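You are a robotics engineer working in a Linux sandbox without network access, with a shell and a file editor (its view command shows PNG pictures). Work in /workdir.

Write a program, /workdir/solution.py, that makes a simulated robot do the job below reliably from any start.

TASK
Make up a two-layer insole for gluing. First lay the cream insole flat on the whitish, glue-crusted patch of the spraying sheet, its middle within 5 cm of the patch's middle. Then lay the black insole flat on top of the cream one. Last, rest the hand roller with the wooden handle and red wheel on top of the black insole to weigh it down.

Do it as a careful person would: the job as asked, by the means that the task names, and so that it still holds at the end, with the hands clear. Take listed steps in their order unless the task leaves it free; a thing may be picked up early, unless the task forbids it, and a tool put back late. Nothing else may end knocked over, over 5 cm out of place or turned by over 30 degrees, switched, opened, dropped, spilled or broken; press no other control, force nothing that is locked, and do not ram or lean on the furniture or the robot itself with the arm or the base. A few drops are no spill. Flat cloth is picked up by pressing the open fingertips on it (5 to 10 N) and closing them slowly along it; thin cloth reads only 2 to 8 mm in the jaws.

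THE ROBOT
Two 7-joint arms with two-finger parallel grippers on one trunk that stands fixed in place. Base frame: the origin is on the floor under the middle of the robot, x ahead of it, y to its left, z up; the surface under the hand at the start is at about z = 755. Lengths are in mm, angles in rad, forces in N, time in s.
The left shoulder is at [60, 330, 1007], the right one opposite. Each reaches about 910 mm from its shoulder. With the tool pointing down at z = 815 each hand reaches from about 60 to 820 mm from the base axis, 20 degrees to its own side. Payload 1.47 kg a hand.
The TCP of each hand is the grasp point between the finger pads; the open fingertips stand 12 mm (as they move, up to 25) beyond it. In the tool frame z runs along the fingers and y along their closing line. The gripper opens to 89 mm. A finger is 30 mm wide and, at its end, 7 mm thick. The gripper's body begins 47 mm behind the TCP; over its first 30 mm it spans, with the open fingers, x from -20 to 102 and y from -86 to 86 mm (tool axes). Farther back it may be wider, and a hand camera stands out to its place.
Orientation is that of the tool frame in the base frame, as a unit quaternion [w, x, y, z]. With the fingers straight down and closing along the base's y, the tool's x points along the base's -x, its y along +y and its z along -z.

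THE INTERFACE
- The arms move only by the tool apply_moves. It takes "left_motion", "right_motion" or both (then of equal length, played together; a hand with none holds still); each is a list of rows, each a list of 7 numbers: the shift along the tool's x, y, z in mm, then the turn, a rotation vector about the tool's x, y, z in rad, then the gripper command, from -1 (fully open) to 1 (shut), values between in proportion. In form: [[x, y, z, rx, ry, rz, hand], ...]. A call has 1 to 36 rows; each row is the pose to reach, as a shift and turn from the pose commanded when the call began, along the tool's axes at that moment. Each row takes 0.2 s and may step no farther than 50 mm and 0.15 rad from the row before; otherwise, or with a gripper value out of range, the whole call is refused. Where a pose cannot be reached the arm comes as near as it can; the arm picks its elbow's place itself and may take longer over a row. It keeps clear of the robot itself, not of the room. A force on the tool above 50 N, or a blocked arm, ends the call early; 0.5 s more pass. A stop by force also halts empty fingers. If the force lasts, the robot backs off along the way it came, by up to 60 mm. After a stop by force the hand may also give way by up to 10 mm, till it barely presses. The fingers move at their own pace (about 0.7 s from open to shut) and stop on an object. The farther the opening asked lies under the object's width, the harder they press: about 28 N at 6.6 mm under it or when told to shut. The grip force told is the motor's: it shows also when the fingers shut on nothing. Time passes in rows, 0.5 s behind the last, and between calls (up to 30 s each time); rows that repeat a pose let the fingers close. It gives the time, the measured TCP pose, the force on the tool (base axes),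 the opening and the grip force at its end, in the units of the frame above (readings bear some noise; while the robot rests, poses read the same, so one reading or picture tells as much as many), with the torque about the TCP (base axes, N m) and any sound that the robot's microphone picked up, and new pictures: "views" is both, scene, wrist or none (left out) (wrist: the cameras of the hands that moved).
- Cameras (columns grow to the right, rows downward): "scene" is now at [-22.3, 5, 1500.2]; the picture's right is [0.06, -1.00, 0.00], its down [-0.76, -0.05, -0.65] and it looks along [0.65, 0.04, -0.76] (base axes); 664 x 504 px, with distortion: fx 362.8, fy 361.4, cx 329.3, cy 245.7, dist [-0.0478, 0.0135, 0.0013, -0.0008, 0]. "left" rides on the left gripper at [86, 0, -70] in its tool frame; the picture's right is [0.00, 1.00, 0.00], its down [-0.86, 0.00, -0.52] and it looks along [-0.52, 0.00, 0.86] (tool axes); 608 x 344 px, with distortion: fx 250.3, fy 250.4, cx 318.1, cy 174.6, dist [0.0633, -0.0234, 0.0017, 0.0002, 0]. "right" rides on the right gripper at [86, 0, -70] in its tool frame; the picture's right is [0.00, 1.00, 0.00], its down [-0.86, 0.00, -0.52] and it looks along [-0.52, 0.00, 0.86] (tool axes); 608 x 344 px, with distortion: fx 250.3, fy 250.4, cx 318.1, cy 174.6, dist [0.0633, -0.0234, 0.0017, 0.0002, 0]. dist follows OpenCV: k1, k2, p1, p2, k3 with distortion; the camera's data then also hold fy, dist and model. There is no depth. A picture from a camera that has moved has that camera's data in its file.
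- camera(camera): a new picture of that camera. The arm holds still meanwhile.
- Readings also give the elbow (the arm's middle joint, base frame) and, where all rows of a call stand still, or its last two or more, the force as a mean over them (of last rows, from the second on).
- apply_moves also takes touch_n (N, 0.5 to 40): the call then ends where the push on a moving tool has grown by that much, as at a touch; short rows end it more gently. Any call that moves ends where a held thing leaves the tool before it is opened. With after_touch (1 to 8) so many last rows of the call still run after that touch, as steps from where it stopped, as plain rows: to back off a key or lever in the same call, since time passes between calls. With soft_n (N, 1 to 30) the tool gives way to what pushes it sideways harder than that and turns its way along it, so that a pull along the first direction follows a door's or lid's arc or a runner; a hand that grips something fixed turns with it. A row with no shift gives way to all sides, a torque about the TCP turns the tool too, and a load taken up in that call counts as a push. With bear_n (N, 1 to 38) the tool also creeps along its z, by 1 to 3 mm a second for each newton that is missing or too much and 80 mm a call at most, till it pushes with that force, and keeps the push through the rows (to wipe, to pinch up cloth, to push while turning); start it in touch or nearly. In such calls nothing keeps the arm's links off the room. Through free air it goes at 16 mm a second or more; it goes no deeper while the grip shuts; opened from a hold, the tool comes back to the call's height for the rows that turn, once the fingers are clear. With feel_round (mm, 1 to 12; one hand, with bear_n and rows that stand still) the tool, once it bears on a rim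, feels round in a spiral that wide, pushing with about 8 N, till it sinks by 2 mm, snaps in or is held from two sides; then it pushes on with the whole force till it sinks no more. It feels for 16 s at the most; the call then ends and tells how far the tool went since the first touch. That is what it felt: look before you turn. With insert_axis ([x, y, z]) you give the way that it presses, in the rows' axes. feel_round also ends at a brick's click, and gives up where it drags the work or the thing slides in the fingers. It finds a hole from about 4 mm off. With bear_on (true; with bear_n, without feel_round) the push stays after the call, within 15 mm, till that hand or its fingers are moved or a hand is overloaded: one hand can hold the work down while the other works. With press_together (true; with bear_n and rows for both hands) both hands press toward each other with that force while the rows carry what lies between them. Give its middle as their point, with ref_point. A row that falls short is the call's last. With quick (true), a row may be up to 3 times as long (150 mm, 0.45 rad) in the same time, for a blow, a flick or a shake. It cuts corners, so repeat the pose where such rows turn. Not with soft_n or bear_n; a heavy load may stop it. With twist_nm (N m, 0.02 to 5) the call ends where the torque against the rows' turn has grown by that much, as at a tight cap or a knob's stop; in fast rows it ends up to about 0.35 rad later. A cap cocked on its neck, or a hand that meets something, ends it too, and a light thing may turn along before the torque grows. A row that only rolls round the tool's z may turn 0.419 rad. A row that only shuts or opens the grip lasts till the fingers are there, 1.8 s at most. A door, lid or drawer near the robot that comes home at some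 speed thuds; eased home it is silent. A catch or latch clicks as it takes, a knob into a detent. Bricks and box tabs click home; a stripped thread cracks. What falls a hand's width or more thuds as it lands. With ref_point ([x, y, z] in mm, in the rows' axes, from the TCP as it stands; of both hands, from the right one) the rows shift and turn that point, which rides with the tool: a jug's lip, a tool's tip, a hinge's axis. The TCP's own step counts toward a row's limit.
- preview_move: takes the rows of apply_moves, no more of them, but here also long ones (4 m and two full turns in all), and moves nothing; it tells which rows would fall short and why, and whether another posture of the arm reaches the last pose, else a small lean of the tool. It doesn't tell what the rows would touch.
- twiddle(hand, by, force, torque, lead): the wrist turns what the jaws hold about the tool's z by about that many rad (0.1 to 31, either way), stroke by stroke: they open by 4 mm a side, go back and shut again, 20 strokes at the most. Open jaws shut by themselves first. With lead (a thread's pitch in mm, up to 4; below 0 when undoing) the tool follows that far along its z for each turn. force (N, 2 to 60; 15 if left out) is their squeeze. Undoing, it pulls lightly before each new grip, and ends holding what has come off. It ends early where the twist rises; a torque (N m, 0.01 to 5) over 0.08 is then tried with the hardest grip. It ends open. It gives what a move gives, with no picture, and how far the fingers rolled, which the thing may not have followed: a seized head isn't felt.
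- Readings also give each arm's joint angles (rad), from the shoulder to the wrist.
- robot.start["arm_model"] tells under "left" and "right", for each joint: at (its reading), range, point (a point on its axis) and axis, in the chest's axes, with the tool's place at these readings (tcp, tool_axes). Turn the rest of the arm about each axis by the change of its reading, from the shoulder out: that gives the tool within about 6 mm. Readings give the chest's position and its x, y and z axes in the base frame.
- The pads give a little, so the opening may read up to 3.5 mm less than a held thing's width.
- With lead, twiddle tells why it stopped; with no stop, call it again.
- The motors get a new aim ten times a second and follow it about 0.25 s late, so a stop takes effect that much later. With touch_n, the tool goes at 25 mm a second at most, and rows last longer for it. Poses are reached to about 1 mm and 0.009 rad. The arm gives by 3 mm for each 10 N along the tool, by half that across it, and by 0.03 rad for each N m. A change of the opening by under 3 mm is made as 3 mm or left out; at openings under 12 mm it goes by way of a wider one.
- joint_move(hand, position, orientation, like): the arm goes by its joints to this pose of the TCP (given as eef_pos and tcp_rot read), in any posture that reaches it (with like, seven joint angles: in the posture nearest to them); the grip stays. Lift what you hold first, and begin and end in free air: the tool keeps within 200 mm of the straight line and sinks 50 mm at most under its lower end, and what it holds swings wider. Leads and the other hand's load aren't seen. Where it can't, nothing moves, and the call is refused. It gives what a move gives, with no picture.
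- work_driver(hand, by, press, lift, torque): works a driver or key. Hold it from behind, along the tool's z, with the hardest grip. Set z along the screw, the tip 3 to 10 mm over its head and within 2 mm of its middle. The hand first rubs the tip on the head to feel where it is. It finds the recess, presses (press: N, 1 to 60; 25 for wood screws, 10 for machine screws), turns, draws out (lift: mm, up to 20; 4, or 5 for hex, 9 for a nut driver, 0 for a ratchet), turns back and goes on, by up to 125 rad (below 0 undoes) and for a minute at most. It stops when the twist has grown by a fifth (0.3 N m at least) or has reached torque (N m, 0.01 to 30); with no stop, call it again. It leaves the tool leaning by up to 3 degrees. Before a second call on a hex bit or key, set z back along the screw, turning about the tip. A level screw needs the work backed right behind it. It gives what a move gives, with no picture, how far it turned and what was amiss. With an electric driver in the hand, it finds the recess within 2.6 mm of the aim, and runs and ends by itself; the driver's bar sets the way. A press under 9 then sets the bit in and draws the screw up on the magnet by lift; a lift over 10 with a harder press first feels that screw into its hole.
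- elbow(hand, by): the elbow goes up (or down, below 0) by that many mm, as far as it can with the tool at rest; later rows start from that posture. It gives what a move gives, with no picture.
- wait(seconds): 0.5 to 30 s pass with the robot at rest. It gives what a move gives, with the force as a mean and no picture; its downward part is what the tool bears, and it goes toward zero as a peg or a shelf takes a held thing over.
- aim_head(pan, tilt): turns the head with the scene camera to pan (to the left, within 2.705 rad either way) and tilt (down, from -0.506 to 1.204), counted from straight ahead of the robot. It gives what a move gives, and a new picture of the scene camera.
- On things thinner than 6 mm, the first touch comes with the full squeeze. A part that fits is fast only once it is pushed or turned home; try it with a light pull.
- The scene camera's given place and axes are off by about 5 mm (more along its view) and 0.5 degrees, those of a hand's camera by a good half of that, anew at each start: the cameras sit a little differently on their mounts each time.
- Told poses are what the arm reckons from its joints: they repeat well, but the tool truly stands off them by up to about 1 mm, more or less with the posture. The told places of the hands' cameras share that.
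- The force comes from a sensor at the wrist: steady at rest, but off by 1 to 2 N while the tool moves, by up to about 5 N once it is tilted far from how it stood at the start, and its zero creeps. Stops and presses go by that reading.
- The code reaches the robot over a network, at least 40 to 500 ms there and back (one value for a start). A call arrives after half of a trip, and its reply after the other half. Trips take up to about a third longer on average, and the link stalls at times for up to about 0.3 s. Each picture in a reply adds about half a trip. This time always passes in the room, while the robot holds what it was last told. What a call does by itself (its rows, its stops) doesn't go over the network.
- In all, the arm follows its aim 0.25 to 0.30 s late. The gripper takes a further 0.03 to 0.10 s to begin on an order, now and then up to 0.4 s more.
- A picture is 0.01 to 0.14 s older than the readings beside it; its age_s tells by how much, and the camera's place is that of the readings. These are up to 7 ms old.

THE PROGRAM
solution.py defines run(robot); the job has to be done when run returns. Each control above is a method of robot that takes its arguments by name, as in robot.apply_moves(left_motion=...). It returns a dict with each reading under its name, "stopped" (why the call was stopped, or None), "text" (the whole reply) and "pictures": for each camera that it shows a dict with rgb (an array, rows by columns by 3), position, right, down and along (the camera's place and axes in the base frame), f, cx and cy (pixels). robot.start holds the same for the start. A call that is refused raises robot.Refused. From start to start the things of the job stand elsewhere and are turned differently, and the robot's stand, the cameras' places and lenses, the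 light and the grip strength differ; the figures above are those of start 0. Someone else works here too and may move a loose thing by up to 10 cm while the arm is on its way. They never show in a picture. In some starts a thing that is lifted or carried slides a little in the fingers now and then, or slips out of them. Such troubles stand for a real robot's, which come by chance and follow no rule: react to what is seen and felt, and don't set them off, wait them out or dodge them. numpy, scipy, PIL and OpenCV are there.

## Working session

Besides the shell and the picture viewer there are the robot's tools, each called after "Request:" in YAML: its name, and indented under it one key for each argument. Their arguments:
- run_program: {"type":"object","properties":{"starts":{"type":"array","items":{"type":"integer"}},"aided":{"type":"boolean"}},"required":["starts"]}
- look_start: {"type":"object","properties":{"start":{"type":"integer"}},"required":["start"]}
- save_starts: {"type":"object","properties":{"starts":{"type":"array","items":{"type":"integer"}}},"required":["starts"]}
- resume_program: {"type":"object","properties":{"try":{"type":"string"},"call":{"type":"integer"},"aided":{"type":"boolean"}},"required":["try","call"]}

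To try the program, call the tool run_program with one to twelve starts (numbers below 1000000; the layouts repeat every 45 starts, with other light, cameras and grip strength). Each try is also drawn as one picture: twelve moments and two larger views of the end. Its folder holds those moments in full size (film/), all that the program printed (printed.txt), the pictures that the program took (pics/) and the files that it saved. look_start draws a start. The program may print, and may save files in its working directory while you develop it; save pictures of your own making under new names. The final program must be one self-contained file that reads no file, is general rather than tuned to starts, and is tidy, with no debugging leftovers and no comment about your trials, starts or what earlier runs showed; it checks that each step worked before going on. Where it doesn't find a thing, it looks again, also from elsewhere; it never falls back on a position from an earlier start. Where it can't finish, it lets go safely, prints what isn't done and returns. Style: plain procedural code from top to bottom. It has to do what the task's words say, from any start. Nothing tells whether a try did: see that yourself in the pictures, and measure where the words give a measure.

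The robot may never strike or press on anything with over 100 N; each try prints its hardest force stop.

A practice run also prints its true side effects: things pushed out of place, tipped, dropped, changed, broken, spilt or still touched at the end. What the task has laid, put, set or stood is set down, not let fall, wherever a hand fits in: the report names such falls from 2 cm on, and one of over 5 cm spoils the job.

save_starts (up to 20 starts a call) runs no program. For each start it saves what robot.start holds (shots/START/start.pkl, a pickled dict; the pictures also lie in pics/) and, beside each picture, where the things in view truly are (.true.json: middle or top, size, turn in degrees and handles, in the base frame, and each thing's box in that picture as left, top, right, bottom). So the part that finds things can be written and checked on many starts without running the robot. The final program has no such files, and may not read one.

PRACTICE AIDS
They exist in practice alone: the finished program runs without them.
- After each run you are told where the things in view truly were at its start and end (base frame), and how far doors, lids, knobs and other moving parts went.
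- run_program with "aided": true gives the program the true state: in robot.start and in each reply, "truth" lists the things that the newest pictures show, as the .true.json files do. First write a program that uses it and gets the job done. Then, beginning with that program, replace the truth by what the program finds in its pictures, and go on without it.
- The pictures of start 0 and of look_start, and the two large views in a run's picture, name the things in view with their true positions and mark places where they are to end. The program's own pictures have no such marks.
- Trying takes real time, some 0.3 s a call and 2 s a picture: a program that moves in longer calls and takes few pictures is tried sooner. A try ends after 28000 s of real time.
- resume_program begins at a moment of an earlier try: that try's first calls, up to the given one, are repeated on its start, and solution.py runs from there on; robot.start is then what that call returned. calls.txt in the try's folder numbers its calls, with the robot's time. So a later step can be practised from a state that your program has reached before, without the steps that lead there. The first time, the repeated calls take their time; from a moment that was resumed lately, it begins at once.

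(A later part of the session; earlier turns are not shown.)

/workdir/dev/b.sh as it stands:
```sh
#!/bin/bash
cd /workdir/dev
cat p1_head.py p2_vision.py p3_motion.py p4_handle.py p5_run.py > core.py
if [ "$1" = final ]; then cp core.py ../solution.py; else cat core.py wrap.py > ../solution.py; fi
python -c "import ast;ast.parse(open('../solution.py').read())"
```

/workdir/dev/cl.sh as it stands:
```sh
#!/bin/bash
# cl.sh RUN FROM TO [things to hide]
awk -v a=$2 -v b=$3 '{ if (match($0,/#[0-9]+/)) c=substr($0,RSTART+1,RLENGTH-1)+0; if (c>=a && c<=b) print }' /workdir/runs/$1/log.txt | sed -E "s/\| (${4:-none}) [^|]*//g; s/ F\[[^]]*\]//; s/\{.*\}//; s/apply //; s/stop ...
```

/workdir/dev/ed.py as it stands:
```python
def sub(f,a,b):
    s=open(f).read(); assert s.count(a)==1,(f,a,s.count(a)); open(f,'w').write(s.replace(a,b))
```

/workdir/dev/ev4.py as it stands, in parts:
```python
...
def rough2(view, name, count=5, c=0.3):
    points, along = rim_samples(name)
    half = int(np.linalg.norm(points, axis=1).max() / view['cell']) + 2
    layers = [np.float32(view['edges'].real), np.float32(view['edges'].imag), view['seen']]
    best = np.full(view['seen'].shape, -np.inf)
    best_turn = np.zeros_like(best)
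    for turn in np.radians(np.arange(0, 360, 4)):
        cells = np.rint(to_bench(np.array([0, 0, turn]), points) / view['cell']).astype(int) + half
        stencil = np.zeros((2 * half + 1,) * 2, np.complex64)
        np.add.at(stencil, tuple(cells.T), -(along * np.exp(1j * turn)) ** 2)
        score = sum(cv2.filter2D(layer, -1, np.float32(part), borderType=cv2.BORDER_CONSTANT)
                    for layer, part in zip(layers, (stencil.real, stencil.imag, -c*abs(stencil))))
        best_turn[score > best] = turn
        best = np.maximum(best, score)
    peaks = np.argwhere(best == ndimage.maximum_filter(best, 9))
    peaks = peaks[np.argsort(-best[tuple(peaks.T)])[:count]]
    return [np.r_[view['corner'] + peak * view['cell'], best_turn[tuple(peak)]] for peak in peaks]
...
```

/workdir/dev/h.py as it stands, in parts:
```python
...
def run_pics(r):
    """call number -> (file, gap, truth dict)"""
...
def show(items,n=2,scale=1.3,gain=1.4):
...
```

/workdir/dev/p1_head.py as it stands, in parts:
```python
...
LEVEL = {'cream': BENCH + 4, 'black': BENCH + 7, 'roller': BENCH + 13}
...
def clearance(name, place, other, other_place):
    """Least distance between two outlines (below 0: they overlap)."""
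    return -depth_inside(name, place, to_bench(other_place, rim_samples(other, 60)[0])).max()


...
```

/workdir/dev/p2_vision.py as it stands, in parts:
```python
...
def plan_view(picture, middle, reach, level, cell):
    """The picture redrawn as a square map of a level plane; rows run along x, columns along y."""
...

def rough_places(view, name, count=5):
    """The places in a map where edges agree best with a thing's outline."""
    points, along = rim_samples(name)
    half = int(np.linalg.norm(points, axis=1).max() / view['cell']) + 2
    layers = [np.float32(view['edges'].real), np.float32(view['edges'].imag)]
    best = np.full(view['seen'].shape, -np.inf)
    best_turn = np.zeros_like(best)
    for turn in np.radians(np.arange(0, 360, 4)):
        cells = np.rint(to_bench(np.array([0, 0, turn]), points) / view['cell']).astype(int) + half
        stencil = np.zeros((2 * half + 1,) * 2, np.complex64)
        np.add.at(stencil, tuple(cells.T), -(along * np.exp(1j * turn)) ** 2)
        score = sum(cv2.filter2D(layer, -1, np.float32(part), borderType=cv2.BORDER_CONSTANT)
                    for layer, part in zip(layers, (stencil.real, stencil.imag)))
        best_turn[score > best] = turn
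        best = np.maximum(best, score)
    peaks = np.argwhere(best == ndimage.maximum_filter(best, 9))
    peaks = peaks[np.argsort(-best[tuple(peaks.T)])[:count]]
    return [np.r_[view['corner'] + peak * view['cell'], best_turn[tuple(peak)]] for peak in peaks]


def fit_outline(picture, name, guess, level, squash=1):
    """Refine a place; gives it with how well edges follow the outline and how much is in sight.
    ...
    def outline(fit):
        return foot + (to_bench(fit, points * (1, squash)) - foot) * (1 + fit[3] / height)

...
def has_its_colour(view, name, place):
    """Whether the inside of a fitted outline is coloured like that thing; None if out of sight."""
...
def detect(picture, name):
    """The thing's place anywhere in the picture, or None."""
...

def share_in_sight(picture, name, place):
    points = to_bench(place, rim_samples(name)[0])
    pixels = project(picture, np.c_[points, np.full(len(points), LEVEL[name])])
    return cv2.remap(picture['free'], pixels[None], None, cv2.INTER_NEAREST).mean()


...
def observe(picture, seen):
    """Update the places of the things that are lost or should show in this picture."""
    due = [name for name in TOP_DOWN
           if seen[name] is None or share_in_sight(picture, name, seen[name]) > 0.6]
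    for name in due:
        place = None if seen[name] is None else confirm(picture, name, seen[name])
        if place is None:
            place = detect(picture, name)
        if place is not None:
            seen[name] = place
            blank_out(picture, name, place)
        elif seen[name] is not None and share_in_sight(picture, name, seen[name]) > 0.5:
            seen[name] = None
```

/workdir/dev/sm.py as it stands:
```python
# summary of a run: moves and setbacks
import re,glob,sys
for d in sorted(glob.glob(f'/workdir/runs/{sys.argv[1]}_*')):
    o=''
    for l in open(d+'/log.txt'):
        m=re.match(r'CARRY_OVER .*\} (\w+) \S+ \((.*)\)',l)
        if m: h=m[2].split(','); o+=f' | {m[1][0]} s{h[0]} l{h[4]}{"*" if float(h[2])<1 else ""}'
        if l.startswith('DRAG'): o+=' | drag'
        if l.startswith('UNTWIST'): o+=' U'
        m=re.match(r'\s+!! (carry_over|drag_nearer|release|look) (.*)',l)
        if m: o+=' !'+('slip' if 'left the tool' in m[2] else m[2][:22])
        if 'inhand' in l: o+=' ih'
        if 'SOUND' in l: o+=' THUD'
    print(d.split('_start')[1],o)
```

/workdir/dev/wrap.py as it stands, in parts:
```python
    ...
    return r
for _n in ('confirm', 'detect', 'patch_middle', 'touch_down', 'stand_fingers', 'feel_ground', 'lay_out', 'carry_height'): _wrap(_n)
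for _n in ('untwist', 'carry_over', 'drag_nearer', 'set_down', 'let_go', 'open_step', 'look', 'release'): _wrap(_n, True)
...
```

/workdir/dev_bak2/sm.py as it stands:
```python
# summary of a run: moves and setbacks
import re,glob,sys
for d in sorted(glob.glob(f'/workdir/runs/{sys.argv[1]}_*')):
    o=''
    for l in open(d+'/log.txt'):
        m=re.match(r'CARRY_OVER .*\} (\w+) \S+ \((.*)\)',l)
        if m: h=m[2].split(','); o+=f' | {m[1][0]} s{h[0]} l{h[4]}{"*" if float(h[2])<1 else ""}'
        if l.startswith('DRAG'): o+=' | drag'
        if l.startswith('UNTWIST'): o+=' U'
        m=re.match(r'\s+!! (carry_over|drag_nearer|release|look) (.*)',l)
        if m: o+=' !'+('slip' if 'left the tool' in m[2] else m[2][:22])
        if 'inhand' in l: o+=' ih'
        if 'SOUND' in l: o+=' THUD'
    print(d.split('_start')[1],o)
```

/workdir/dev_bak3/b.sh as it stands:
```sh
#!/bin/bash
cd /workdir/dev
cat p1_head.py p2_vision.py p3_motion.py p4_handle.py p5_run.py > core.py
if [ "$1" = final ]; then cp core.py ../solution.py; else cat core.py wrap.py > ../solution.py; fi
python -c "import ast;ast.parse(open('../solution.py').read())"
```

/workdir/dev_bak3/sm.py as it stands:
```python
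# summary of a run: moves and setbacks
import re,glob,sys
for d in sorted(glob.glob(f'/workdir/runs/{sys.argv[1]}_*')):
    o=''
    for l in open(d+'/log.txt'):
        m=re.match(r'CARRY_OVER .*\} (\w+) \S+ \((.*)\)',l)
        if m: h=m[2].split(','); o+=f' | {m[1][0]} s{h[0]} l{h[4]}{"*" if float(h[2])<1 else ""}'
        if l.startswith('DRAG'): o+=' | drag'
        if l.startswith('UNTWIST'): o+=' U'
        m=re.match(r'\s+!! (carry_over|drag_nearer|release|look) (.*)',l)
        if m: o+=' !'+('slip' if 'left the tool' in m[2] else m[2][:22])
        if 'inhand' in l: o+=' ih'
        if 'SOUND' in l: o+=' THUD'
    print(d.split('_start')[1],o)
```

```bash
cd /workdir/dev; python - <<'E'
from ed import sub
f='p2_vision.py'
sub(f,'''def rough_places(view, name, count=5):
    """The places in a map where edges agree best with a thing's outline."""''','''def rough_places(view, name, toll=0):
    """The five places in a map where edges agree best with a thing's outline.

    A toll on each point in sight lets a well-fitting piece of the outline outdo clutter.
    """''')
sub(f,'''    layers = [np.float32(view['edges'].real), np.float32(view['edges'].imag)]''','''    layers = [np.float32(view['edges'].real), np.float32(view['edges'].imag), view['seen']]''')
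sub(f,'''        score = sum(cv2.filter2D(layer, -1, np.float32(part), borderType=cv2.BORDER_CONSTANT)
                    for layer, part in zip(layers, (stencil.real, stencil.imag)))''','''        parts = (stencil.real, stencil.imag, -toll * abs(stencil))
        score = sum(cv2.filter2D(layer, -1, np.float32(part), borderType=cv2.BORDER_CONSTANT)
                    for layer, part in zip(layers, parts))''')
sub(f,'[:count]]','[:5]]')
sub(f,'''def share_in_sight(''','''def detect_covered(picture, black):
    """The cream insole's place if a part of it shows from under the black one, else None."""
    for guess in rough_places(plan_view(picture, black, 300, LEVEL['cream'], 3), 'cream', 0.3):
        place, quality, seen, view = fit_outline(picture, 'cream', guess, LEVEL['cream'])
        fits = quality > 0.85 and seen > 0.2 and clearance('cream', place, 'black', black) < 0
        if fits and has_its_colour(view, 'cream', place):
            return place
    return None


def share_in_sight(''')
sub(f,'''            place = detect(picture, name)
''','''            place = detect(picture, name)
        if place is None and name == 'cream' and seen['black'] is not None:
            place = detect_covered(picture, seen['black'])
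''')
sub('wrap.py',"for _n in ('confirm', 'detect', ","for _n in ('confirm', 'detect', 'detect_covered', ")
E
./b.sh; ./cl.sh 018_start110 96 182 'cream|roller' 150 | grep -E 'CARRY|PIC|feel|stand|gap (4|5)|!!' | grep -v 'n3 .*gap 8' | sed -E 's/ j\[.*\]//'
```

```text
    #98 PIC  | black [684.0, 330.0, 755.0] -2.98 t1 [752.0, 759.0] 
    #100 PIC  | black [684.0, 330.0, 755.0] -2.98 t1 [752.0, 759.0] 
   feel_ground  -> 756.79  
   feel_ground  -> 752.90  
   stand_fingers  -> (727.8,332.1,754.5,6.27,0.50,0.04)  
    #107 PIC  | black [684.0, 330.0, 755.0] -2.98 t1 [752.0, 759.0] 
    #108 n10 t199 [731.4, 329.7, 781.4] gap 53.6 2.3N  
  !! carry_over the fingers hold nothing
    #112 PIC  | black [683.0, 337.0, 755.0] -3.00 t1 [752.0, 758.0] 
CARRY_OVER   black (772.5,148.4,2.89) (-43.0,3.30,2.98,67.0,0.74)
    #115 PIC  | black [683.0, 337.0, 755.0] -3.00 t1 [752.0, 758.0] 
    #117 PIC  | black [683.0, 337.0, 755.0] -3.00 t1 [752.0, 758.0] 
   feel_ground  -> 756.84  
   feel_ground  -> 752.99  
   stand_fingers  -> (725.4,337.3,754.6,6.26,0.74,0.04)  
    #124 PIC  | black [683.0, 337.0, 755.0] -3.00 t1 [752.0, 758.0] 
    #125 n10 t225 [721.8, 333.0, 780.8] gap 53.6 2.4N  
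  !! carry_over the fingers hold nothing
    #129 PIC  | black [684.0, 337.0, 755.0] -3.00 t1 [752.0, 758.0] 
CARRY_OVER   black (772.3,149.0,2.89) (-43.0,3.30,2.98,67.0,0.35)
    #132 PIC  | black [684.0, 337.0, 755.0] -3.00 t1 [752.0, 758.0] 
    #134 PIC  | black [684.0, 337.0, 755.0] -3.00 t1 [752.0, 758.0] 
   feel_ground  -> 756.85  
   feel_ground  -> 752.76  
   stand_fingers  -> (728.5,337.1,754.5,6.25,0.35,0.04)  
    #141 PIC  | black [684.0, 337.0, 755.0] -3.00 t1 [752.0, 758.0] 
    #142 n10 t251 [735.6, 331.9, 780.1] gap 54.9 4.2N  
    #143 n3 t252 [735.2, 335.7, 792.3] gap 52.8 0.4N STOP3 the held thing left the tool; the comman 
  !! carry_over STOP3 the held thing left the tool; the commanded pose is now the measured one
    #147 PIC  | black [683.0, 337.0, 755.0] -3.00 t1 [752.0, 758.0] 
CARRY_OVER   black (772.3,148.7,2.89) (-43.0,3.30,2.98,67.0,0.85)
    #150 PIC  | black [683.0, 337.0, 755.0] -3.00 t1 [752.0, 758.0] 
    #152 PIC  | black [683.0, 337.0, 755.0] -3.00 t1 [752.0, 758.0] 
   feel_ground  -> 756.93  
   feel_ground  -> 753.05  
   stand_fingers  -> (725.0,337.6,754.7,6.25,0.85,0.04)  
    #159 PIC  | black [683.0, 337.0, 755.0] -3.00 t1 [752.0, 758.0] 
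    #160 n10 t278 [719.0, 332.6, 780.4] gap 53.6 3.5N  
  !! carry_over the fingers hold nothing
    #164 PIC  | black [684.0, 337.0, 755.0] -3.00 t1 [752.0, 758.0] 
CARRY_OVER   black (772.1,148.7,2.89) (-43.0,3.30,2.98,67.0,0.50)
    #167 PIC  | black [684.0, 337.0, 755.0] -3.00 t1 [752.0, 758.0] 
    #169 PIC  | black [684.0, 337.0, 755.0] -3.00 t1 [752.0, 758.0] 
   feel_ground  -> 756.76  
   feel_ground  -> 752.73  
   stand_fingers  -> (727.3,337.5,754.4,6.25,0.50,0.04)  
    #176 PIC  | black [684.0, 337.0, 755.0] -3.00 t1 [752.0, 758.0] 
    #177 n10 t305 [730.2, 331.0, 780.8] gap 54.9 4.3N  
    #178 n3 t306 [729.4, 336.3, 791.0] gap 53.2 0.8N STOP3 the held thing left the tool; the comman 
  !! carry_over STOP3 the held thing left the tool; the commanded pose is now the measured one
    #182 PIC  | black [681.0, 333.0, 755.0] -3.12 t0 [753.0, 756.0] 
CARRY_OVER   black (772.3,148.5,2.89) (-43.0,3.30,2.98,67.0,0.50)
```

```bash
cd /workdir/dev; python - <<'E'
from h import *
P=run_pics('018_start110'); ks=[k for k in P if 92<k<128]; print(ks)
show([('018_start110',k) for k in ks[:6]],scale=1.1)
E
```

```text
[95, 98, 100, 107, 112, 115, 117, 124]
```

View /workdir/dev/m.png

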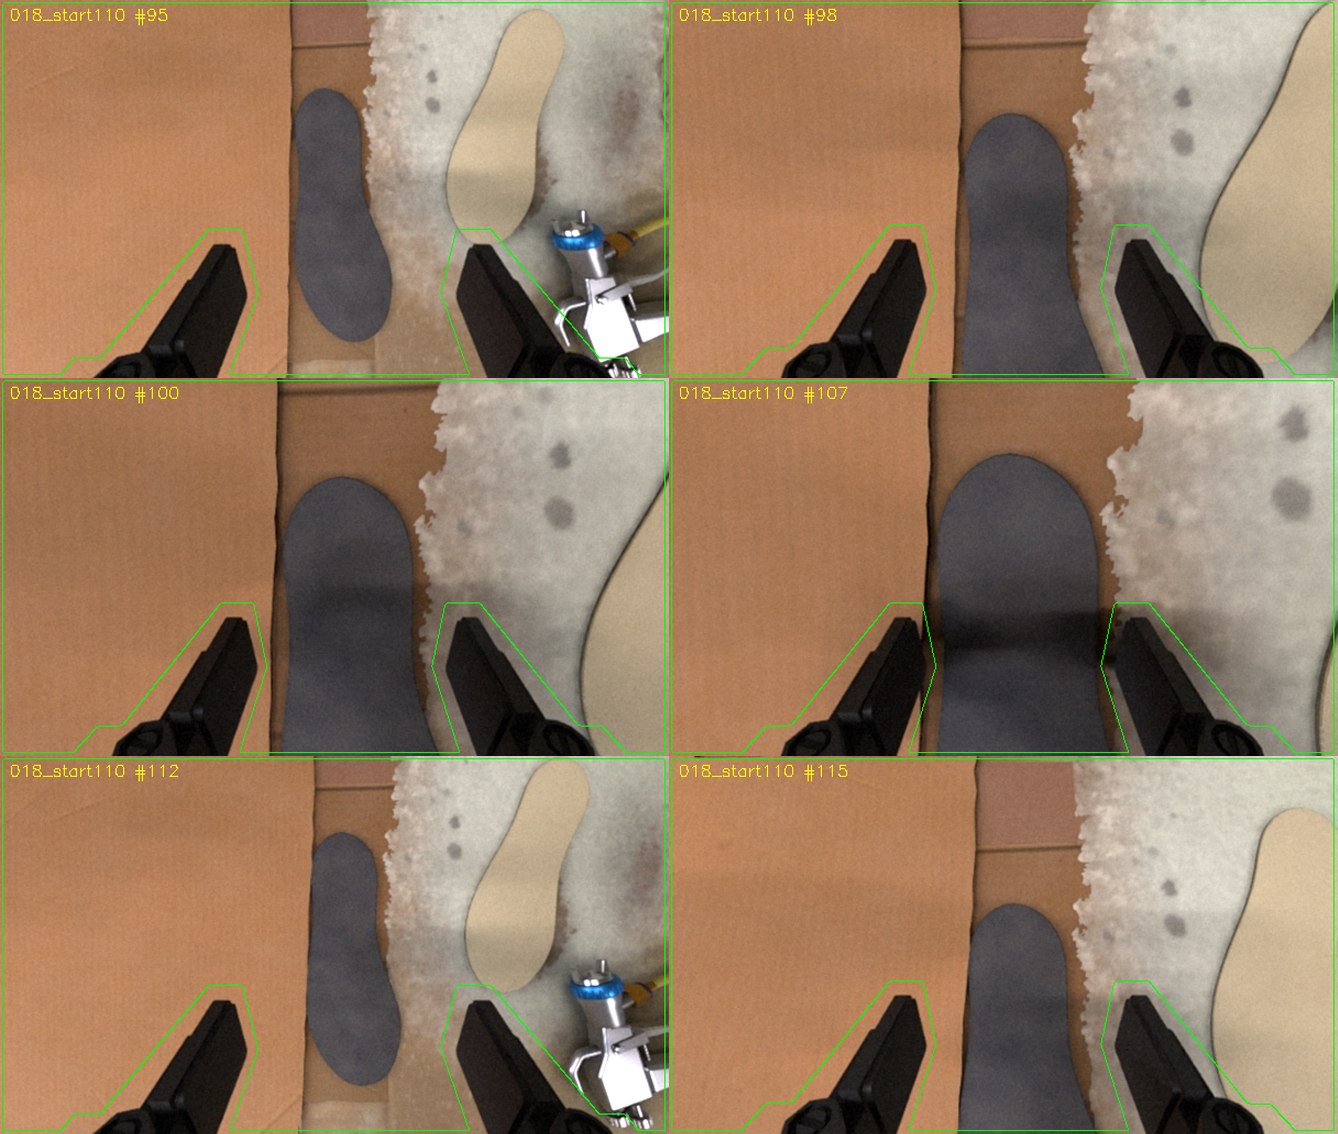

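Request:
run_program:
  starts: [102,93,138,144,148,152,161,166,168,169]
  aided: true

```text
start 102: the program ran to its end; ended at 254 s after 103 calls; force stops 0; side effects: none; picture: runs/024_start102/film.png
truly, at the start (base frame, mm): medium foam insole middle [696.0, 276.0, 755.0], turned -179.0 degrees; spraying sheet top [785.0, 85.0, 755.0], turned -90.0 degrees; large black foam insole middle [857.0, 567.0, 758.0], turned -74.0 degrees; hand roller middle [429.0, 255.0, 763.0], turned 127.0 degrees; roller wheel middle [384.0, 318.0, 769.0], turned to -0.0 degrees (shut 0.0, open 360.0); spray width knob middle [527.0, 12.0, 765.0], turned to 180.0 degrees (shut 0.0, open 180.0); glue flow knob middle [527.0, -11.0, 765.0], turned to 360.0 degrees (shut 0.0, open 360.0); glue spray gun middle [618.0, -27.0, 771.0], turned 21.0 degrees; spray gun trigger middle [624.0, -26.0, 771.0], turned to -0.0 degrees (shut 0.0, open 16.0); crumpled film scrap middle [718.0, -159.0, 755.0]
truly, at the end (base frame, mm): medium foam insole middle [779.0, 98.0, 756.0], turned 165.0 degrees; spraying sheet top [785.0, 85.0, 755.0], turned -90.0 degrees; large black foam insole middle [780.0, 98.0, 759.0], turned 165.0 degrees; hand roller middle [791.0, 90.0, 774.0], turned 164.0 degrees; roller wheel middle [717.0, 113.0, 780.0], turned to -0.4 degrees (shut 0.0, open 360.0); spray gun trigger middle [624.0, -26.0, 771.0], turned to -0.0 degrees (shut 0.0, open 16.0); glue spray gun middle [618.0, -27.0, 771.0], turned 21.0 degrees; rubber band middle [784.0, -78.0, 756.0], turned -75.0 degrees; spray width knob middle [527.0, 12.0, 765.0], turned to 180.0 degrees (shut 0.0, open 180.0); rubber band middle [827.0, -81.0, 756.0], turned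 -75.0 degrees; glue flow knob middle [527.0, -11.0, 765.0], turned to 360.0 degrees (shut 0.0, open 360.0); crumpled film scrap middle [718.0, -159.0, 755.0]; blue air hose middle [591.0, -549.0, 797.0]; spray can middle [1121.0, 83.0, 835.0], turned -102.0 degrees; small bottle middle [1122.0, 134.0, 813.0], turned -90.0 degrees; dusty bag of rags middle [1085.0, -41.0, 794.0], turned -98.0 degrees
truly, parts that move: roller wheel turns from 0 (shut) to 360 (open) degrees: -0 at the start, -5.2 to -0 on the way, -0.4 at the end; spray width knob turns from 0 (shut) to 180 (open) degrees: 180 at the start, 180 to 180 on the way, 180 at the end; glue flow knob turns from 0 (shut) to 360 (open) degrees: 360 at the start, 360 to 360 on the way, 360 at the end; spray gun trigger turns from 0 (shut) to 16 (open) degrees: -0 at the start, -0 to -0 on the way, -0 at the end
Done: the cream insole lies on the patch, the black one on it, the roller on top.

start 93: the program ran to its end; ended at 342 s after 163 calls; force stops 0; side effects: none; picture: runs/024_start93/film.png
truly, at the start (base frame, mm): medium foam insole middle [696.0, 226.0, 755.0], turned -179.0 degrees; spraying sheet top [785.0, 35.0, 755.0], turned -90.0 degrees; large black foam insole middle [587.0, 539.0, 758.0], turned 19.0 degrees; hand roller middle [384.0, 1.0, 763.0], turned -68.0 degrees; spray width knob middle [527.0, -38.0, 765.0], turned to 180.0 degrees (shut 0.0, open 180.0); roller wheel middle [412.0, -71.0, 769.0], turned to -0.0 degrees (shut 0.0, open 360.0); glue flow knob middle [527.0, -61.0, 765.0], turned to 360.0 degrees (shut 0.0, open 360.0); glue spray gun middle [618.0, -78.0, 771.0], turned 21.0 degrees; spray gun trigger middle [624.0, -76.0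, 771.0], turned to -0.0 degrees (shut 0.0, open 16.0); crumpled film scrap middle [718.0, -209.0, 755.0]; rubber band middle [784.0, -128.0, 756.0], turned -75.0 degrees
truly, at the end (base frame, mm): medium foam insole middle [778.0, 53.0, 756.0], turned 163.0 degrees; spraying sheet top [785.0, 35.0, 755.0], turned -90.0 degrees; large black foam insole middle [777.0, 55.0, 759.0], turned 164.0 degrees; hand roller middle [788.0, 50.0, 774.0], turned 162.0 degrees; roller wheel middle [715.0, 75.0, 780.0], turned to 28.3 degrees (shut 0.0, open 360.0); spray gun trigger middle [624.0, -76.0, 771.0], turned to -0.0 degrees (shut 0.0, open 16.0); glue spray gun middle [618.0, -78.0, 771.0], turned 21.0 degrees; rubber band middle [784.0, -128.0, 756.0], turned -75.0 degrees; spray width knob middle [527.0, -38.0, 765.0], turned to 180.0 degrees (shut 0.0, open 180.0); rubber band middle [827.0, -131.0, 756.0], turned -75.0 degrees; glue flow knob middle [527.0, -61.0, 765.0], turned to 360.0 degrees (shut 0.0, open 360.0); crumpled film scrap middle [718.0, -209.0, 755.0]; blue air hose middle [591.0, -599.0, 797.0]; spray can middle [1121.0, 33.0, 835.0], turned -102.0 degrees; dusty bag of rags middle [1085.0, -91.0, 794.0], turned -98.0 degrees; blue crate lid middle [658.0, -445.0, 757.0], turned -90.0 degrees
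truly, parts that move: spray width knob turns from 0 (shut) to 180 (open) degrees: 180 at the start, 180 to 180 on the way, 180 at the end; roller wheel turns from 0 (shut) to 360 (open) degrees: -0 at the start, -0 to 30.8 on the way, 28.3 at the end; glue flow knob turns from 0 (shut) to 360 (open) degrees: 360 at the start, 360 to 360 on the way, 360 at the end; spray gun trigger turns from 0 (shut) to 16 (open) degrees: -0 at the start, -0 to -0 on the way, -0 at the end
Setback with the roller: stopped in row 16 (left hand): the held thing left the tool; the commanded pose is now the measured one
Setback with the roller: stopped in row 3 (left hand): the held thing left the tool; the commanded pose is now the measured one
Setback with the roller: stopped in row 19 (left hand): the held thing left the tool; the commanded pose is now the measured one
Done: the cream insole lies on the patch, the black one on it, the roller on top.

start 138: the program ran to its end; ended at 342 s after 163 calls; force stops 0; side effects: none; picture: runs/024_start138/film.png
truly, at the start (base frame, mm): medium foam insole middle [696.0, 226.0, 755.0], turned -179.0 degrees; spraying sheet top [785.0, 35.0, 755.0], turned -90.0 degrees; large black foam insole middle [587.0, 539.0, 758.0], turned 19.0 degrees; hand roller middle [384.0, 1.0, 763.0], turned -68.0 degrees; spray width knob middle [527.0, -38.0, 765.0], turned to 180.0 degrees (shut 0.0, open 180.0); roller wheel middle [412.0, -71.0, 769.0], turned to -0.0 degrees (shut 0.0, open 360.0); glue flow knob middle [527.0, -61.0, 765.0], turned to 360.0 degrees (shut 0.0, open 360.0); glue spray gun middle [618.0, -78.0, 771.0], turned 21.0 degrees; spray gun trigger middle [624.0, -76.0, 771.0], turned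 to -0.0 degrees (shut 0.0, open 16.0); crumpled film scrap middle [718.0, -209.0, 755.0]; rubber band middle [784.0, -128.0, 756.0], turned -75.0 degrees
truly, at the end (base frame, mm): medium foam insole middle [777.0, 54.0, 756.0], turned 160.0 degrees; spraying sheet top [785.0, 35.0, 755.0], turned -90.0 degrees; large black foam insole middle [773.0, 62.0, 759.0], turned 162.0 degrees; hand roller middle [784.0, 57.0, 774.0], turned 159.0 degrees; roller wheel middle [712.0, 85.0, 780.0], turned to -7.6 degrees (shut 0.0, open 360.0); spray gun trigger middle [624.0, -76.0, 771.0], turned to -0.0 degrees (shut 0.0, open 16.0); glue spray gun middle [618.0, -78.0, 771.0], turned 21.0 degrees; spray width knob middle [527.0, -38.0, 765.0], turned to 180.0 degrees (shut 0.0, open 180.0); rubber band middle [784.0, -128.0, 756.0], turned -75.0 degrees; glue flow knob middle [527.0, -61.0, 765.0], turned to 360.0 degrees (shut 0.0, open 360.0); rubber band middle [827.0, -131.0, 756.0], turned -75.0 degrees; crumpled film scrap middle [718.0, -209.0, 755.0]; blue air hose middle [591.0, -599.0, 797.0]; spray can button middle [1121.0, 33.0, 924.0], slid to -0.0 (shut 0.0, open 3.0); spray can middle [1121.0, 33.0, 835.0], turned -102.0 degrees; small bottle middle [1122.0, 84.0, 813.0], turned -90.0 degrees
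truly, parts that move: spray width knob turns from 0 (shut) to 180 (open) degrees: 180 at the start, 180 to 180 on the way, 180 at the end; roller wheel turns from 0 (shut) to 360 (open) degrees: -0 at the start, -26.8 to 14 on the way, -7.6 at the end; glue flow knob turns from 0 (shut) to 360 (open) degrees: 360 at the start, 360 to 360 on the way, 360 at the end; spray gun trigger turns from 0 (shut) to 16 (open) degrees: -0 at the start, -0 to -0 on the way, -0 at the end; spray can button slides from 0 (shut) to 3 (open) mm: -0 at the start, -0 to -0 on the way, -0 at the end
Setback with the black insole: stopped in row 19 (left hand): the held thing left the tool; the commanded pose is now the measured one
Setback with the black insole: stopped in row 19 (left hand): the held thing left the tool; the commanded pose is now the measured one
Setback with the black insole: stopped in row 16 (left hand): the held thing left the tool; the commanded pose is now the measured one
Done: the cream insole lies on the patch, the black one on it, the roller on top.

start 144: the program ran to its end; ended at 240 s after 120 calls; force stops 0; side effects: none; picture: runs/024_start144/film.png
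truly, at the start (base frame, mm): medium foam insole middle [746.0, 226.0, 755.0], turned -179.0 degrees; spraying sheet top [835.0, 35.0, 755.0], turned -90.0 degrees; large black foam insole middle [831.0, 375.0, 758.0], turned -140.0 degrees; hand roller middle [397.0, 34.0, 763.0], turned -121.0 degrees; roller wheel middle [356.0, -32.0, 769.0], turned to -0.0 degrees (shut 0.0, open 360.0); spray width knob middle [577.0, -39.0, 765.0], turned to 180.0 degrees (shut 0.0, open 180.0); glue flow knob middle [577.0, -61.0, 765.0], turned to 360.0 degrees (shut 0.0, open 360.0); glue spray gun middle [668.0, -78.0, 771.0], turned 21.0 degrees; spray gun trigger middle [674.0, -76.0, 771.0], turned to -0.0 degrees (shut 0.0, open 16.0); crumpled film scrap middle [768.0, -209.0, 755.0]; rubber band middle [834.0, -128.0, 756.0], turned -75.0 degrees
truly, at the end (base frame, mm): medium foam insole middle [817.0, 50.0, 756.0], turned 162.0 degrees; spraying sheet top [835.0, 35.0, 755.0], turned -90.0 degrees; large black foam insole middle [817.0, 47.0, 759.0], turned 161.0 degrees; hand roller middle [813.0, 41.0, 774.0], turned 159.0 degrees; roller wheel middle [742.0, 69.0, 780.0], turned to 6.8 degrees (shut 0.0, open 360.0); spray gun trigger middle [674.0, -76.0, 771.0], turned to -0.0 degrees (shut 0.0, open 16.0); glue spray gun middle [668.0, -78.0, 771.0], turned 21.0 degrees; spray width knob middle [577.0, -39.0, 765.0], turned to 180.0 degrees (shut 0.0, open 180.0); glue flow knob middle [577.0, -61.0, 765.0], turned to 360.0 degrees (shut 0.0, open 360.0); rubber band middle [834.0, -128.0, 756.0], turned -75.0 degrees; rubber band middle [877.0, -131.0, 756.0], turned -75.0 degrees; crumpled film scrap middle [768.0, -209.0, 755.0]; spray can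 button middle [1171.0, 33.0, 924.0], slid to -0.0 (shut 0.0, open 3.0); blue air hose middle [641.0, -599.0, 797.0]; spray can middle [1171.0, 33.0, 835.0], turned -102.0 degrees; dusty bag of rags middle [1135.0, -91.0, 794.0], turned -98.0 degrees
truly, parts that move: roller wheel turns from 0 (shut) to 360 (open) degrees: -0 at the start, -2.8 to 7.7 on the way, 6.8 at the end; spray width knob turns from 0 (shut) to 180 (open) degrees: 180 at the start, 180 to 180 on the way, 180 at the end; glue flow knob turns from 0 (shut) to 360 (open) degrees: 360 at the start, 360 to 360 on the way, 360 at the end; spray gun trigger turns from 0 (shut) to 16 (open) degrees: -0 at the start, -0 to -0 on the way, -0 at the end; spray can button slides from 0 (shut) to 3 (open) mm: -0 at the start, -0 to -0 on the way, -0 at the end
Setback with the black insole: it is not where it was seen
Setback with the roller: stopped in row 10 (left hand): the held thing left the tool; the commanded pose is now the measured one
Done: the cream insole lies on the patch, the black one on it, the roller on top.

start 148: the program ran to its end; ended at 323 s after 147 calls; force stops 0; side effects: none; picture: runs/024_start148/film.png
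truly, at the start (base frame, mm): medium foam insole middle [746.0, 226.0, 755.0], turned -179.0 degrees; spraying sheet top [835.0, 35.0, 755.0], turned -90.0 degrees; large black foam insole middle [749.0, 512.0, 758.0], turned 78.0 degrees; hand roller middle [410.0, -6.0, 763.0], turned 49.0 degrees; roller wheel middle [461.0, 52.0, 769.0], turned to -0.0 degrees (shut 0.0, open 360.0); glue flow knob middle [577.0, -61.0, 765.0], turned to 360.0 degrees (shut 0.0, open 360.0); spray width knob middle [577.0, -39.0, 765.0], turned to 180.0 degrees (shut 0.0, open 180.0); glue spray gun middle [668.0, -78.0, 771.0], turned 21.0 degrees; spray gun trigger middle [674.0, -76.0, 771.0], turned to -0.0 degrees (shut 0.0, open 16.0); crumpled film scrap middle [768.0, -209.0, 755.0]; rubber band middle [834.0, -128.0, 756.0], turned -75.0 degrees
truly, at the end (base frame, mm): medium foam insole middle [818.0, 59.0, 756.0], turned 163.0 degrees; spraying sheet top [835.0, 35.0, 755.0], turned -90.0 degrees; large black foam insole middle [819.0, 68.0, 759.0], turned 164.0 degrees; hand roller middle [820.0, 67.0, 774.0], turned 161.0 degrees; roller wheel middle [748.0, 93.0, 780.0], turned to -4.4 degrees (shut 0.0, open 360.0); spray gun trigger middle [674.0, -76.0, 771.0], turned to -0.0 degrees (shut 0.0, open 16.0); glue spray gun middle [668.0, -78.0, 771.0], turned 21.0 degrees; spray width knob middle [577.0, -39.0, 765.0], turned to 180.0 degrees (shut 0.0, open 180.0); glue flow knob middle [577.0, -61.0, 765.0], turned to 360.0 degrees (shut 0.0, open 360.0); rubber band middle [834.0, -128.0, 756.0], turned -75.0 degrees; rubber band middle [877.0, -131.0, 756.0], turned -75.0 degrees; crumpled film scrap middle [768.0, -209.0, 755.0]; blue air hose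 middle [641.0, -599.0, 797.0]; spray can middle [1171.0, 33.0, 835.0], turned -102.0 degrees; small bottle middle [1172.0, 84.0, 813.0], turned -90.0 degrees; dusty bag of rags middle [1135.0, -91.0, 794.0], turned -98.0 degrees
truly, parts that move: roller wheel turns from 0 (shut) to 360 (open) degrees: -0 at the start, -4.4 to -0 on the way, -4.4 at the end; glue flow knob turns from 0 (shut) to 360 (open) degrees: 360 at the start, 360 to 360 on the way, 360 at the end; spray width knob turns from 0 (shut) to 180 (open) degrees: 180 at the start, 180 to 180 on the way, 180 at the end; spray gun trigger turns from 0 (shut) to 16 (open) degrees: -0 at the start, -0 to -0 on the way, -0 at the end
Setback with the black insole: stopped in row 18 (left hand): the held thing left the tool; the commanded pose is now the measured one
Setback with the black insole: stopped in row 10 (left hand): the held thing left the tool; the commanded pose is now the measured one
Done: the cream insole lies on the patch, the black one on it, the roller on top.

start 152: the program ran to its end; ended at 244 s after 116 calls; force stops 0; side effects: none; picture: runs/024_start152/film.png
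truly, at the start (base frame, mm): medium foam insole middle [746.0, 226.0, 755.0], turned -179.0 degrees; spraying sheet top [835.0, 35.0, 755.0], turned -90.0 degrees; large black foam insole middle [710.0, 575.0, 758.0], turned 93.0 degrees; hand roller middle [449.0, -37.0, 763.0], turned 107.0 degrees; roller wheel middle [427.0, 37.0, 769.0], turned to -0.0 degrees (shut 0.0, open 360.0); spray width knob middle [577.0, -38.0, 765.0], turned to 180.0 degrees (shut 0.0, open 180.0); glue flow knob middle [577.0, -61.0, 765.0], turned to 360.0 degrees (shut 0.0, open 360.0); glue spray gun middle [668.0, -77.0, 771.0], turned 21.0 degrees; spray gun trigger middle [674.0, -76.0, 771.0], turned to -0.0 degrees (shut 0.0, open 16.0)
truly, at the end (base frame, mm): medium foam insole middle [822.0, 58.0, 756.0], turned 166.0 degrees; spraying sheet top [835.0, 35.0, 755.0], turned -90.0 degrees; large black foam insole middle [821.0, 63.0, 759.0], turned 168.0 degrees; hand roller middle [819.0, 66.0, 774.0], turned 165.0 degrees; roller wheel middle [745.0, 86.0, 780.0], turned to 0.4 degrees (shut 0.0, open 360.0); spray gun trigger middle [674.0, -76.0, 771.0], turned to -0.0 degrees (shut 0.0, open 16.0); glue spray gun middle [668.0, -77.0, 771.0], turned 21.0 degrees; spray width knob middle [577.0, -38.0, 765.0], turned to 180.0 degrees (shut 0.0, open 180.0); glue flow knob middle [577.0, -61.0, 765.0], turned to 360.0 degrees (shut 0.0, open 360.0); rubber band middle [834.0, -128.0, 756.0], turned -75.0 degrees; rubber band middle [877.0, -131.0, 756.0], turned -75.0 degrees; crumpled film scrap middle [768.0, -209.0, 755.0]; blue air hose middle [641.0, -599.0, 797.0]; spray can middle [1171.0, 33.0, 835.0], turned -102.0 degrees; small bottle middle [1172.0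, 84.0, 813.0], turned -90.0 degrees; dusty bag of rags middle [1135.0, -91.0, 794.0], turned -98.0 degrees
truly, parts that move: roller wheel turns from 0 (shut) to 360 (open) degrees: -0 at the start, -1.1 to 0.9 on the way, 0.4 at the end; spray width knob turns from 0 (shut) to 180 (open) degrees: 180 at the start, 180 to 180 on the way, 180 at the end; glue flow knob turns from 0 (shut) to 360 (open) degrees: 360 at the start, 360 to 360 on the way, 360 at the end; spray gun trigger turns from 0 (shut) to 16 (open) degrees: -0 at the start, -0 to -0 on the way, -0 at the end
Setback with the black insole: it is not where it was seen
Done: the cream insole lies on the patch, the black one on it, the roller on top.

start 161: the program ran to its end; ended at 245 s after 103 calls; force stops 0; side effects: none; picture: runs/024_start161/film.png
truly, at the start (base frame, mm): medium foam insole middle [746.0, 276.0, 755.0], turned -179.0 degrees; spraying sheet top [835.0, 85.0, 755.0], turned -90.0 degrees; large black foam insole middle [866.0, 654.0, 758.0], turned 148.0 degrees; hand roller middle [305.0, 228.0, 763.0], turned -80.0 degrees; spray width knob middle [577.0, 12.0, 765.0], turned to 180.0 degrees (shut 0.0, open 180.0); glue flow knob middle [577.0, -11.0, 765.0], turned to 360.0 degrees (shut 0.0, open 360.0); glue spray gun middle [668.0, -27.0, 771.0], turned 21.0 degrees; spray gun trigger middle [674.0, -26.0, 771.0], turned to -0.0 degrees (shut 0.0, open 16.0); roller wheel middle [317.0, 152.0, 769.0], turned to -0.0 degrees (shut 0.0, open 360.0); crumpled film scrap middle [768.0, -159.0, 755.0]
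truly, at the end (base frame, mm): medium foam insole middle [824.0, 105.0, 756.0], turned 168.0 degrees; spraying sheet top [835.0, 85.0, 755.0], turned -90.0 degrees; large black foam insole middle [822.0, 111.0, 759.0], turned 170.0 degrees; hand roller middle [833.0, 108.0, 774.0], turned 166.0 degrees; roller wheel middle [758.0, 127.0, 780.0], turned to 2.7 degrees (shut 0.0, open 360.0); spray gun trigger middle [674.0, -26.0, 771.0], turned to -0.0 degrees (shut 0.0, open 16.0); glue spray gun middle [668.0, -27.0, 771.0], turned 21.0 degrees; spray width knob middle [577.0, 12.0, 765.0], turned to 180.0 degrees (shut 0.0, open 180.0); rubber band middle [834.0, -78.0, 756.0], turned -75.0 degrees; glue flow knob middle [577.0, -11.0, 765.0], turned to 360.0 degrees (shut 0.0, open 360.0); rubber band middle [877.0, -81.0, 756.0], turned -75.0 degrees; crumpled film scrap middle [768.0, -159.0, 755.0]; lid middle [1172.0, 134.0, 866.0], turned -90.0 degrees; blue air hose middle [641.0, -549.0, 797.0]; spray can middle [1171.0, 83.0, 835.0], turned -102.0 degrees; small bottle middle [1172.0, 134.0, 813.0], turned -90.0 degrees
truly, parts that move: spray width knob turns from 0 (shut) to 180 (open) degrees: 180 at the start, 180 to 180 on the way, 180 at the end; glue flow knob turns from 0 (shut) to 360 (open) degrees: 360 at the start, 360 to 360 on the way, 360 at the end; spray gun trigger turns from 0 (shut) to 16 (open) degrees: -0 at the start, -0 to -0 on the way, -0 at the end; roller wheel turns from 0 (shut) to 360 (open) degrees: -0 at the start, -0 to 2.7 on the way, 2.7 at the end
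Done: the cream insole lies on the patch, the black one on it, the roller on top.

start 166: the program ran to its end; ended at 272 s after 128 calls; force stops 0; side effects: none; picture: runs/024_start166/film.png
truly, at the start (base frame, mm): medium foam insole middle [746.0, 276.0, 755.0], turned -179.0 degrees; spraying sheet top [835.0, 85.0, 755.0], turned -90.0 degrees; large black foam insole middle [844.0, 504.0, 758.0], turned -111.0 degrees; hand roller middle [474.0, 236.0, 763.0], turned -78.0 degrees; spray width knob middle [577.0, 12.0, 765.0], turned to 180.0 degrees (shut 0.0, open 180.0); glue flow knob middle [577.0, -11.0, 765.0], turned to 360.0 degrees (shut 0.0, open 360.0); roller wheel middle [490.0, 160.0, 769.0], turned to -0.0 degrees (shut 0.0, open 360.0); glue spray gun middle [668.0, -27.0, 771.0], turned 21.0 degrees; spray gun trigger middle [674.0, -26.0, 771.0], turned to -0.0 degrees (shut 0.0, open 16.0); rubber band middle [834.0, -78.0, 756.0], turned -75.0 degrees
truly, at the end (base frame, mm): medium foam insole middle [824.0, 101.0, 756.0], turned 164.0 degrees; spraying sheet top [835.0, 85.0, 755.0], turned -90.0 degrees; large black foam insole middle [823.0, 103.0, 759.0], turned 163.0 degrees; hand roller middle [829.0, 97.0, 774.0], turned 161.0 degrees; roller wheel middle [756.0, 122.0, 780.0], turned to 20.9 degrees (shut 0.0, open 360.0); spray gun trigger middle [674.0, -26.0, 771.0], turned to -0.0 degrees (shut 0.0, open 16.0); glue spray gun middle [668.0, -27.0, 771.0], turned 21.0 degrees; spray width knob middle [577.0, 12.0, 765.0], turned to 180.0 degrees (shut 0.0, open 180.0); rubber band middle [834.0, -78.0, 756.0], turned -75.0 degrees; glue flow knob middle [577.0, -11.0, 765.0],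 turned to 360.0 degrees (shut 0.0, open 360.0); rubber band middle [877.0, -81.0, 756.0], turned -75.0 degrees; crumpled film scrap middle [768.0, -159.0, 755.0]; blue air hose middle [641.0, -549.0, 797.0]; spray can middle [1171.0, 83.0, 835.0], turned -102.0 degrees; small bottle middle [1172.0, 134.0, 813.0], turned -90.0 degrees; dusty bag of rags middle [1135.0, -41.0, 794.0], turned -98.0 degrees
truly, parts that move: spray width knob turns from 0 (shut) to 180 (open) degrees: 180 at the start, 180 to 180 on the way, 180 at the end; glue flow knob turns from 0 (shut) to 360 (open) degrees: 360 at the start, 360 to 360 on the way, 360 at the end; roller wheel turns from 0 (shut) to 360 (open) degrees: -0 at the start, -0 to 20.9 on the way, 20.9 at the end; spray gun trigger turns from 0 (shut) to 16 (open) degrees: -0 at the start, -0 to -0 on the way, -0 at the end
Setback with the black insole: stopped in row 8 (left hand): the held thing left the tool; the commanded pose is now the measured one
Setback with the roller: stopped in row 33 (left hand): the held thing left the tool; the commanded pose is now the measured one
Done: the cream insole lies on the patch, the black one on it, the roller on top.

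start 168: the program ran to its end; ended at 211 s after 103 calls; force stops 0; side effects: none; picture: runs/024_start168/film.png
truly, at the start (base frame, mm): medium foam insole middle [746.0, 276.0, 755.0], turned -179.0 degrees; spraying sheet top [835.0, 85.0, 755.0], turned -90.0 degrees; large black foam insole middle [874.0, 439.0, 758.0], turned -168.0 degrees; hand roller middle [465.0, 272.0, 763.0], turned 135.0 degrees; roller wheel middle [411.0, 327.0, 769.0], turned to 0.0 degrees (shut 0.0, open 360.0); spray width knob middle [577.0, 12.0, 765.0], turned to 180.0 degrees (shut 0.0, open 180.0); glue flow knob middle [577.0, -11.0, 765.0], turned to 360.0 degrees (shut 0.0, open 360.0); glue spray gun middle [668.0, -27.0, 771.0], turned 21.0 degrees; spray gun trigger middle [674.0, -26.0, 771.0], turned to -0.0 degrees (shut 0.0, open 16.0)
truly, at the end (base frame, mm): medium foam insole middle [824.0, 102.0, 756.0], turned 165.0 degrees; spraying sheet top [835.0, 85.0, 755.0], turned -90.0 degrees; large black foam insole middle [826.0, 109.0, 759.0], turned 166.0 degrees; hand roller middle [833.0, 103.0, 774.0], turned 163.0 degrees; roller wheel middle [760.0, 126.0, 780.0], turned to -2.2 degrees (shut 0.0, open 360.0); spray gun trigger middle [674.0, -26.0, 771.0], turned to -0.0 degrees (shut 0.0, open 16.0); glue spray gun middle [668.0, -27.0, 771.0], turned 21.0 degrees; rubber band middle [834.0, -78.0, 756.0], turned -75.0 degrees; spray width knob middle [577.0, 12.0, 765.0], turned to 180.0 degrees (shut 0.0, open 180.0); glue flow knob middle [577.0, -11.0, 765.0], turned to 360.0 degrees (shut 0.0, open 360.0); rubber band middle [877.0, -81.0, 756.0], turned -75.0 degrees; crumpled film scrap middle [768.0,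 -159.0, 755.0]; spray can button middle [1171.0, 83.0, 924.0], slid to -0.0 (shut 0.0, open 3.0); lid middle [1172.0, 134.0, 866.0], turned -90.0 degrees; blue air hose middle [641.0, -549.0, 797.0]; spray can middle [1171.0, 83.0, 835.0], turned -102.0 degrees
truly, parts that move: roller wheel turns from 0 (shut) to 360 (open) degrees: 0 at the start, -4.7 to 0.2 on the way, -2.2 at the end; spray width knob turns from 0 (shut) to 180 (open) degrees: 180 at the start, 180 to 180 on the way, 180 at the end; glue flow knob turns from 0 (shut) to 360 (open) degrees: 360 at the start, 360 to 360 on the way, 360 at the end; spray gun trigger turns from 0 (shut) to 16 (open) degrees: -0 at the start, -0 to -0 on the way, -0 at the end; spray can button slides from 0 (shut) to 3 (open) mm: -0 at the start, -0 to -0 on the way, -0 at the end
Setback with the black insole: stopped in row 16 (left hand): the held thing left the tool; the commanded pose is now the measured one
Done: the cream insole lies on the patch, the black one on it, the roller on top.

start 169: the program ran to its end; ended at 180 s after 84 calls; force stops 0; side effects: none; picture: runs/024_start169/film.png
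truly, at the start (base frame, mm): medium foam insole middle [696.0, 276.0, 755.0], turned -179.0 degrees; spraying sheet top [785.0, 85.0, 755.0], turned -90.0 degrees; large black foam insole middle [680.0, 624.0, 758.0], turned -141.0 degrees; hand roller middle [336.0, 95.0, 763.0], turned 153.0 degrees; spray width knob middle [527.0, 12.0, 765.0], turned to 180.0 degrees (shut 0.0, open 180.0); glue flow knob middle [527.0, -11.0, 765.0], turned to 360.0 degrees (shut 0.0, open 360.0); glue spray gun middle [618.0, -28.0, 771.0], turned 21.0 degrees; spray gun trigger middle [624.0, -26.0, 771.0], turned to -0.0 degrees (shut 0.0, open 16.0); roller wheel middle [267.0, 131.0, 769.0], turned to -0.0 degrees (shut 0.0, open 360.0); crumpled film scrap middle [718.0, -159.0, 755.0]; rubber band middle [784.0, -78.0, 756.0], turned -75.0 degrees
truly, at the end (base frame, mm): medium foam insole middle [776.0, 102.0, 756.0], turned 166.0 degrees; spraying sheet top [785.0, 85.0, 755.0], turned -90.0 degrees; large black foam insole middle [776.0, 104.0, 759.0], turned 167.0 degrees; hand roller middle [789.0, 100.0, 774.0], turned 164.0 degrees; roller wheel middle [715.0, 121.0, 780.0], turned to 0.4 degrees (shut 0.0, open 360.0); spray gun trigger middle [624.0, -26.0, 771.0], turned to -0.0 degrees (shut 0.0, open 16.0); glue spray gun middle [618.0, -28.0, 771.0], turned 21.0 degrees; rubber band middle [784.0, -78.0, 756.0], turned -75.0 degrees; spray width knob middle [527.0, 12.0, 765.0], turned to 180.0 degrees (shut 0.0, open 180.0); glue flow knob middle [527.0, -11.0, 765.0], turned to 360.0 degrees (shut 0.0, open 360.0); rubber band middle [827.0, -81.0, 756.0], turned -75.0 degrees; crumpled film scrap middle [718.0, -159.0, 755.0]; blue air hose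 middle [591.0, -549.0, 797.0]; lid middle [1122.0, 134.0, 866.0], turned -90.0 degrees; spray can middle [1121.0, 83.0, 835.0], turned -102.0 degrees; small bottle middle [1122.0, 134.0, 813.0], turned -90.0 degrees
truly, parts that move: spray width knob turns from 0 (shut) to 180 (open) degrees: 180 at the start, 180 to 180 on the way, 180 at the end; glue flow knob turns from 0 (shut) to 360 (open) degrees: 360 at the start, 360 to 360 on the way, 360 at the end; spray gun trigger turns from 0 (shut) to 16 (open) degrees: -0 at the start, -0 to -0 on the way, -0 at the end; roller wheel turns from 0 (shut) to 360 (open) degrees: -0 at the start, -2.6 to 0.4 on the way, 0.4 at the end
Done: the cream insole lies on the patch, the black one on it, the roller on top.
```

```bash
cd /workdir/dev; python sm.py 024
```

```text
102  U | c s-40.0 l0.50 ih | drag | drag | b s-43.0 l0.62 ih | r s66.5 l0.20 U
138  U | c s-40.0 l0.85 ih | b s-43.0 l0.00* !slip | b s-43.0 l0.62 !slip | b s-43.0 l0.62 !slip | b s-43.0 l0.62 ih | r s12.0 l0.20* U | r s66.5 l0.20
144  U | b s-43.0 l0.74 !it is not where it was | c s-40.0 l0.85 ih | drag | b s-43.0 l0.85 ih | r s66.5 l0.20 !slip | r s66.5 l0.20
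148  U | c s-40.0 l0.85 ih | b s-43.0 l0.00 ih | b s-43.0 l0.85 !slip | b s-43.0 l0.85 !slip | b s-43.0 l0.85 ih | r s66.5 l0.20
152  U | c s-40.0 l0.85 ih | b s-43.0 l0.20 !it is not where it was | b s-43.0 l0.35 ih | b s-43.0 l0.85 ih | r s66.5 l0.20
161  U | c s-40.0 l0.85 ih | drag | drag | b s-43.0 l0.74 ih | r s66.5 l0.20 U
166  U | c s-40.0 l0.85 ih | drag | b s-43.0 l0.85 !slip | b s-43.0 l0.74 ih | r s66.5 l0.20 !slip | r s66.5 l0.20
168  U | c s-40.0 l0.85 ih | b s-43.0 l0.85 !slip | b s-43.0 l0.85 ih | r s66.5 l0.20
169  U | c s-40.0 l0.50 ih | b s-43.0 l0.50 ih | r s66.5 l0.20
93  U | c s-40.0 l0.85 ih | b s-43.0 l0.00* ih ih | b s-43.0 l0.62 ih | r s12.0 l0.20* !slip | r s12.0 l0.20* !slip | r s23.0 l0.00* !slip | r s66.5 l0.20 U
```

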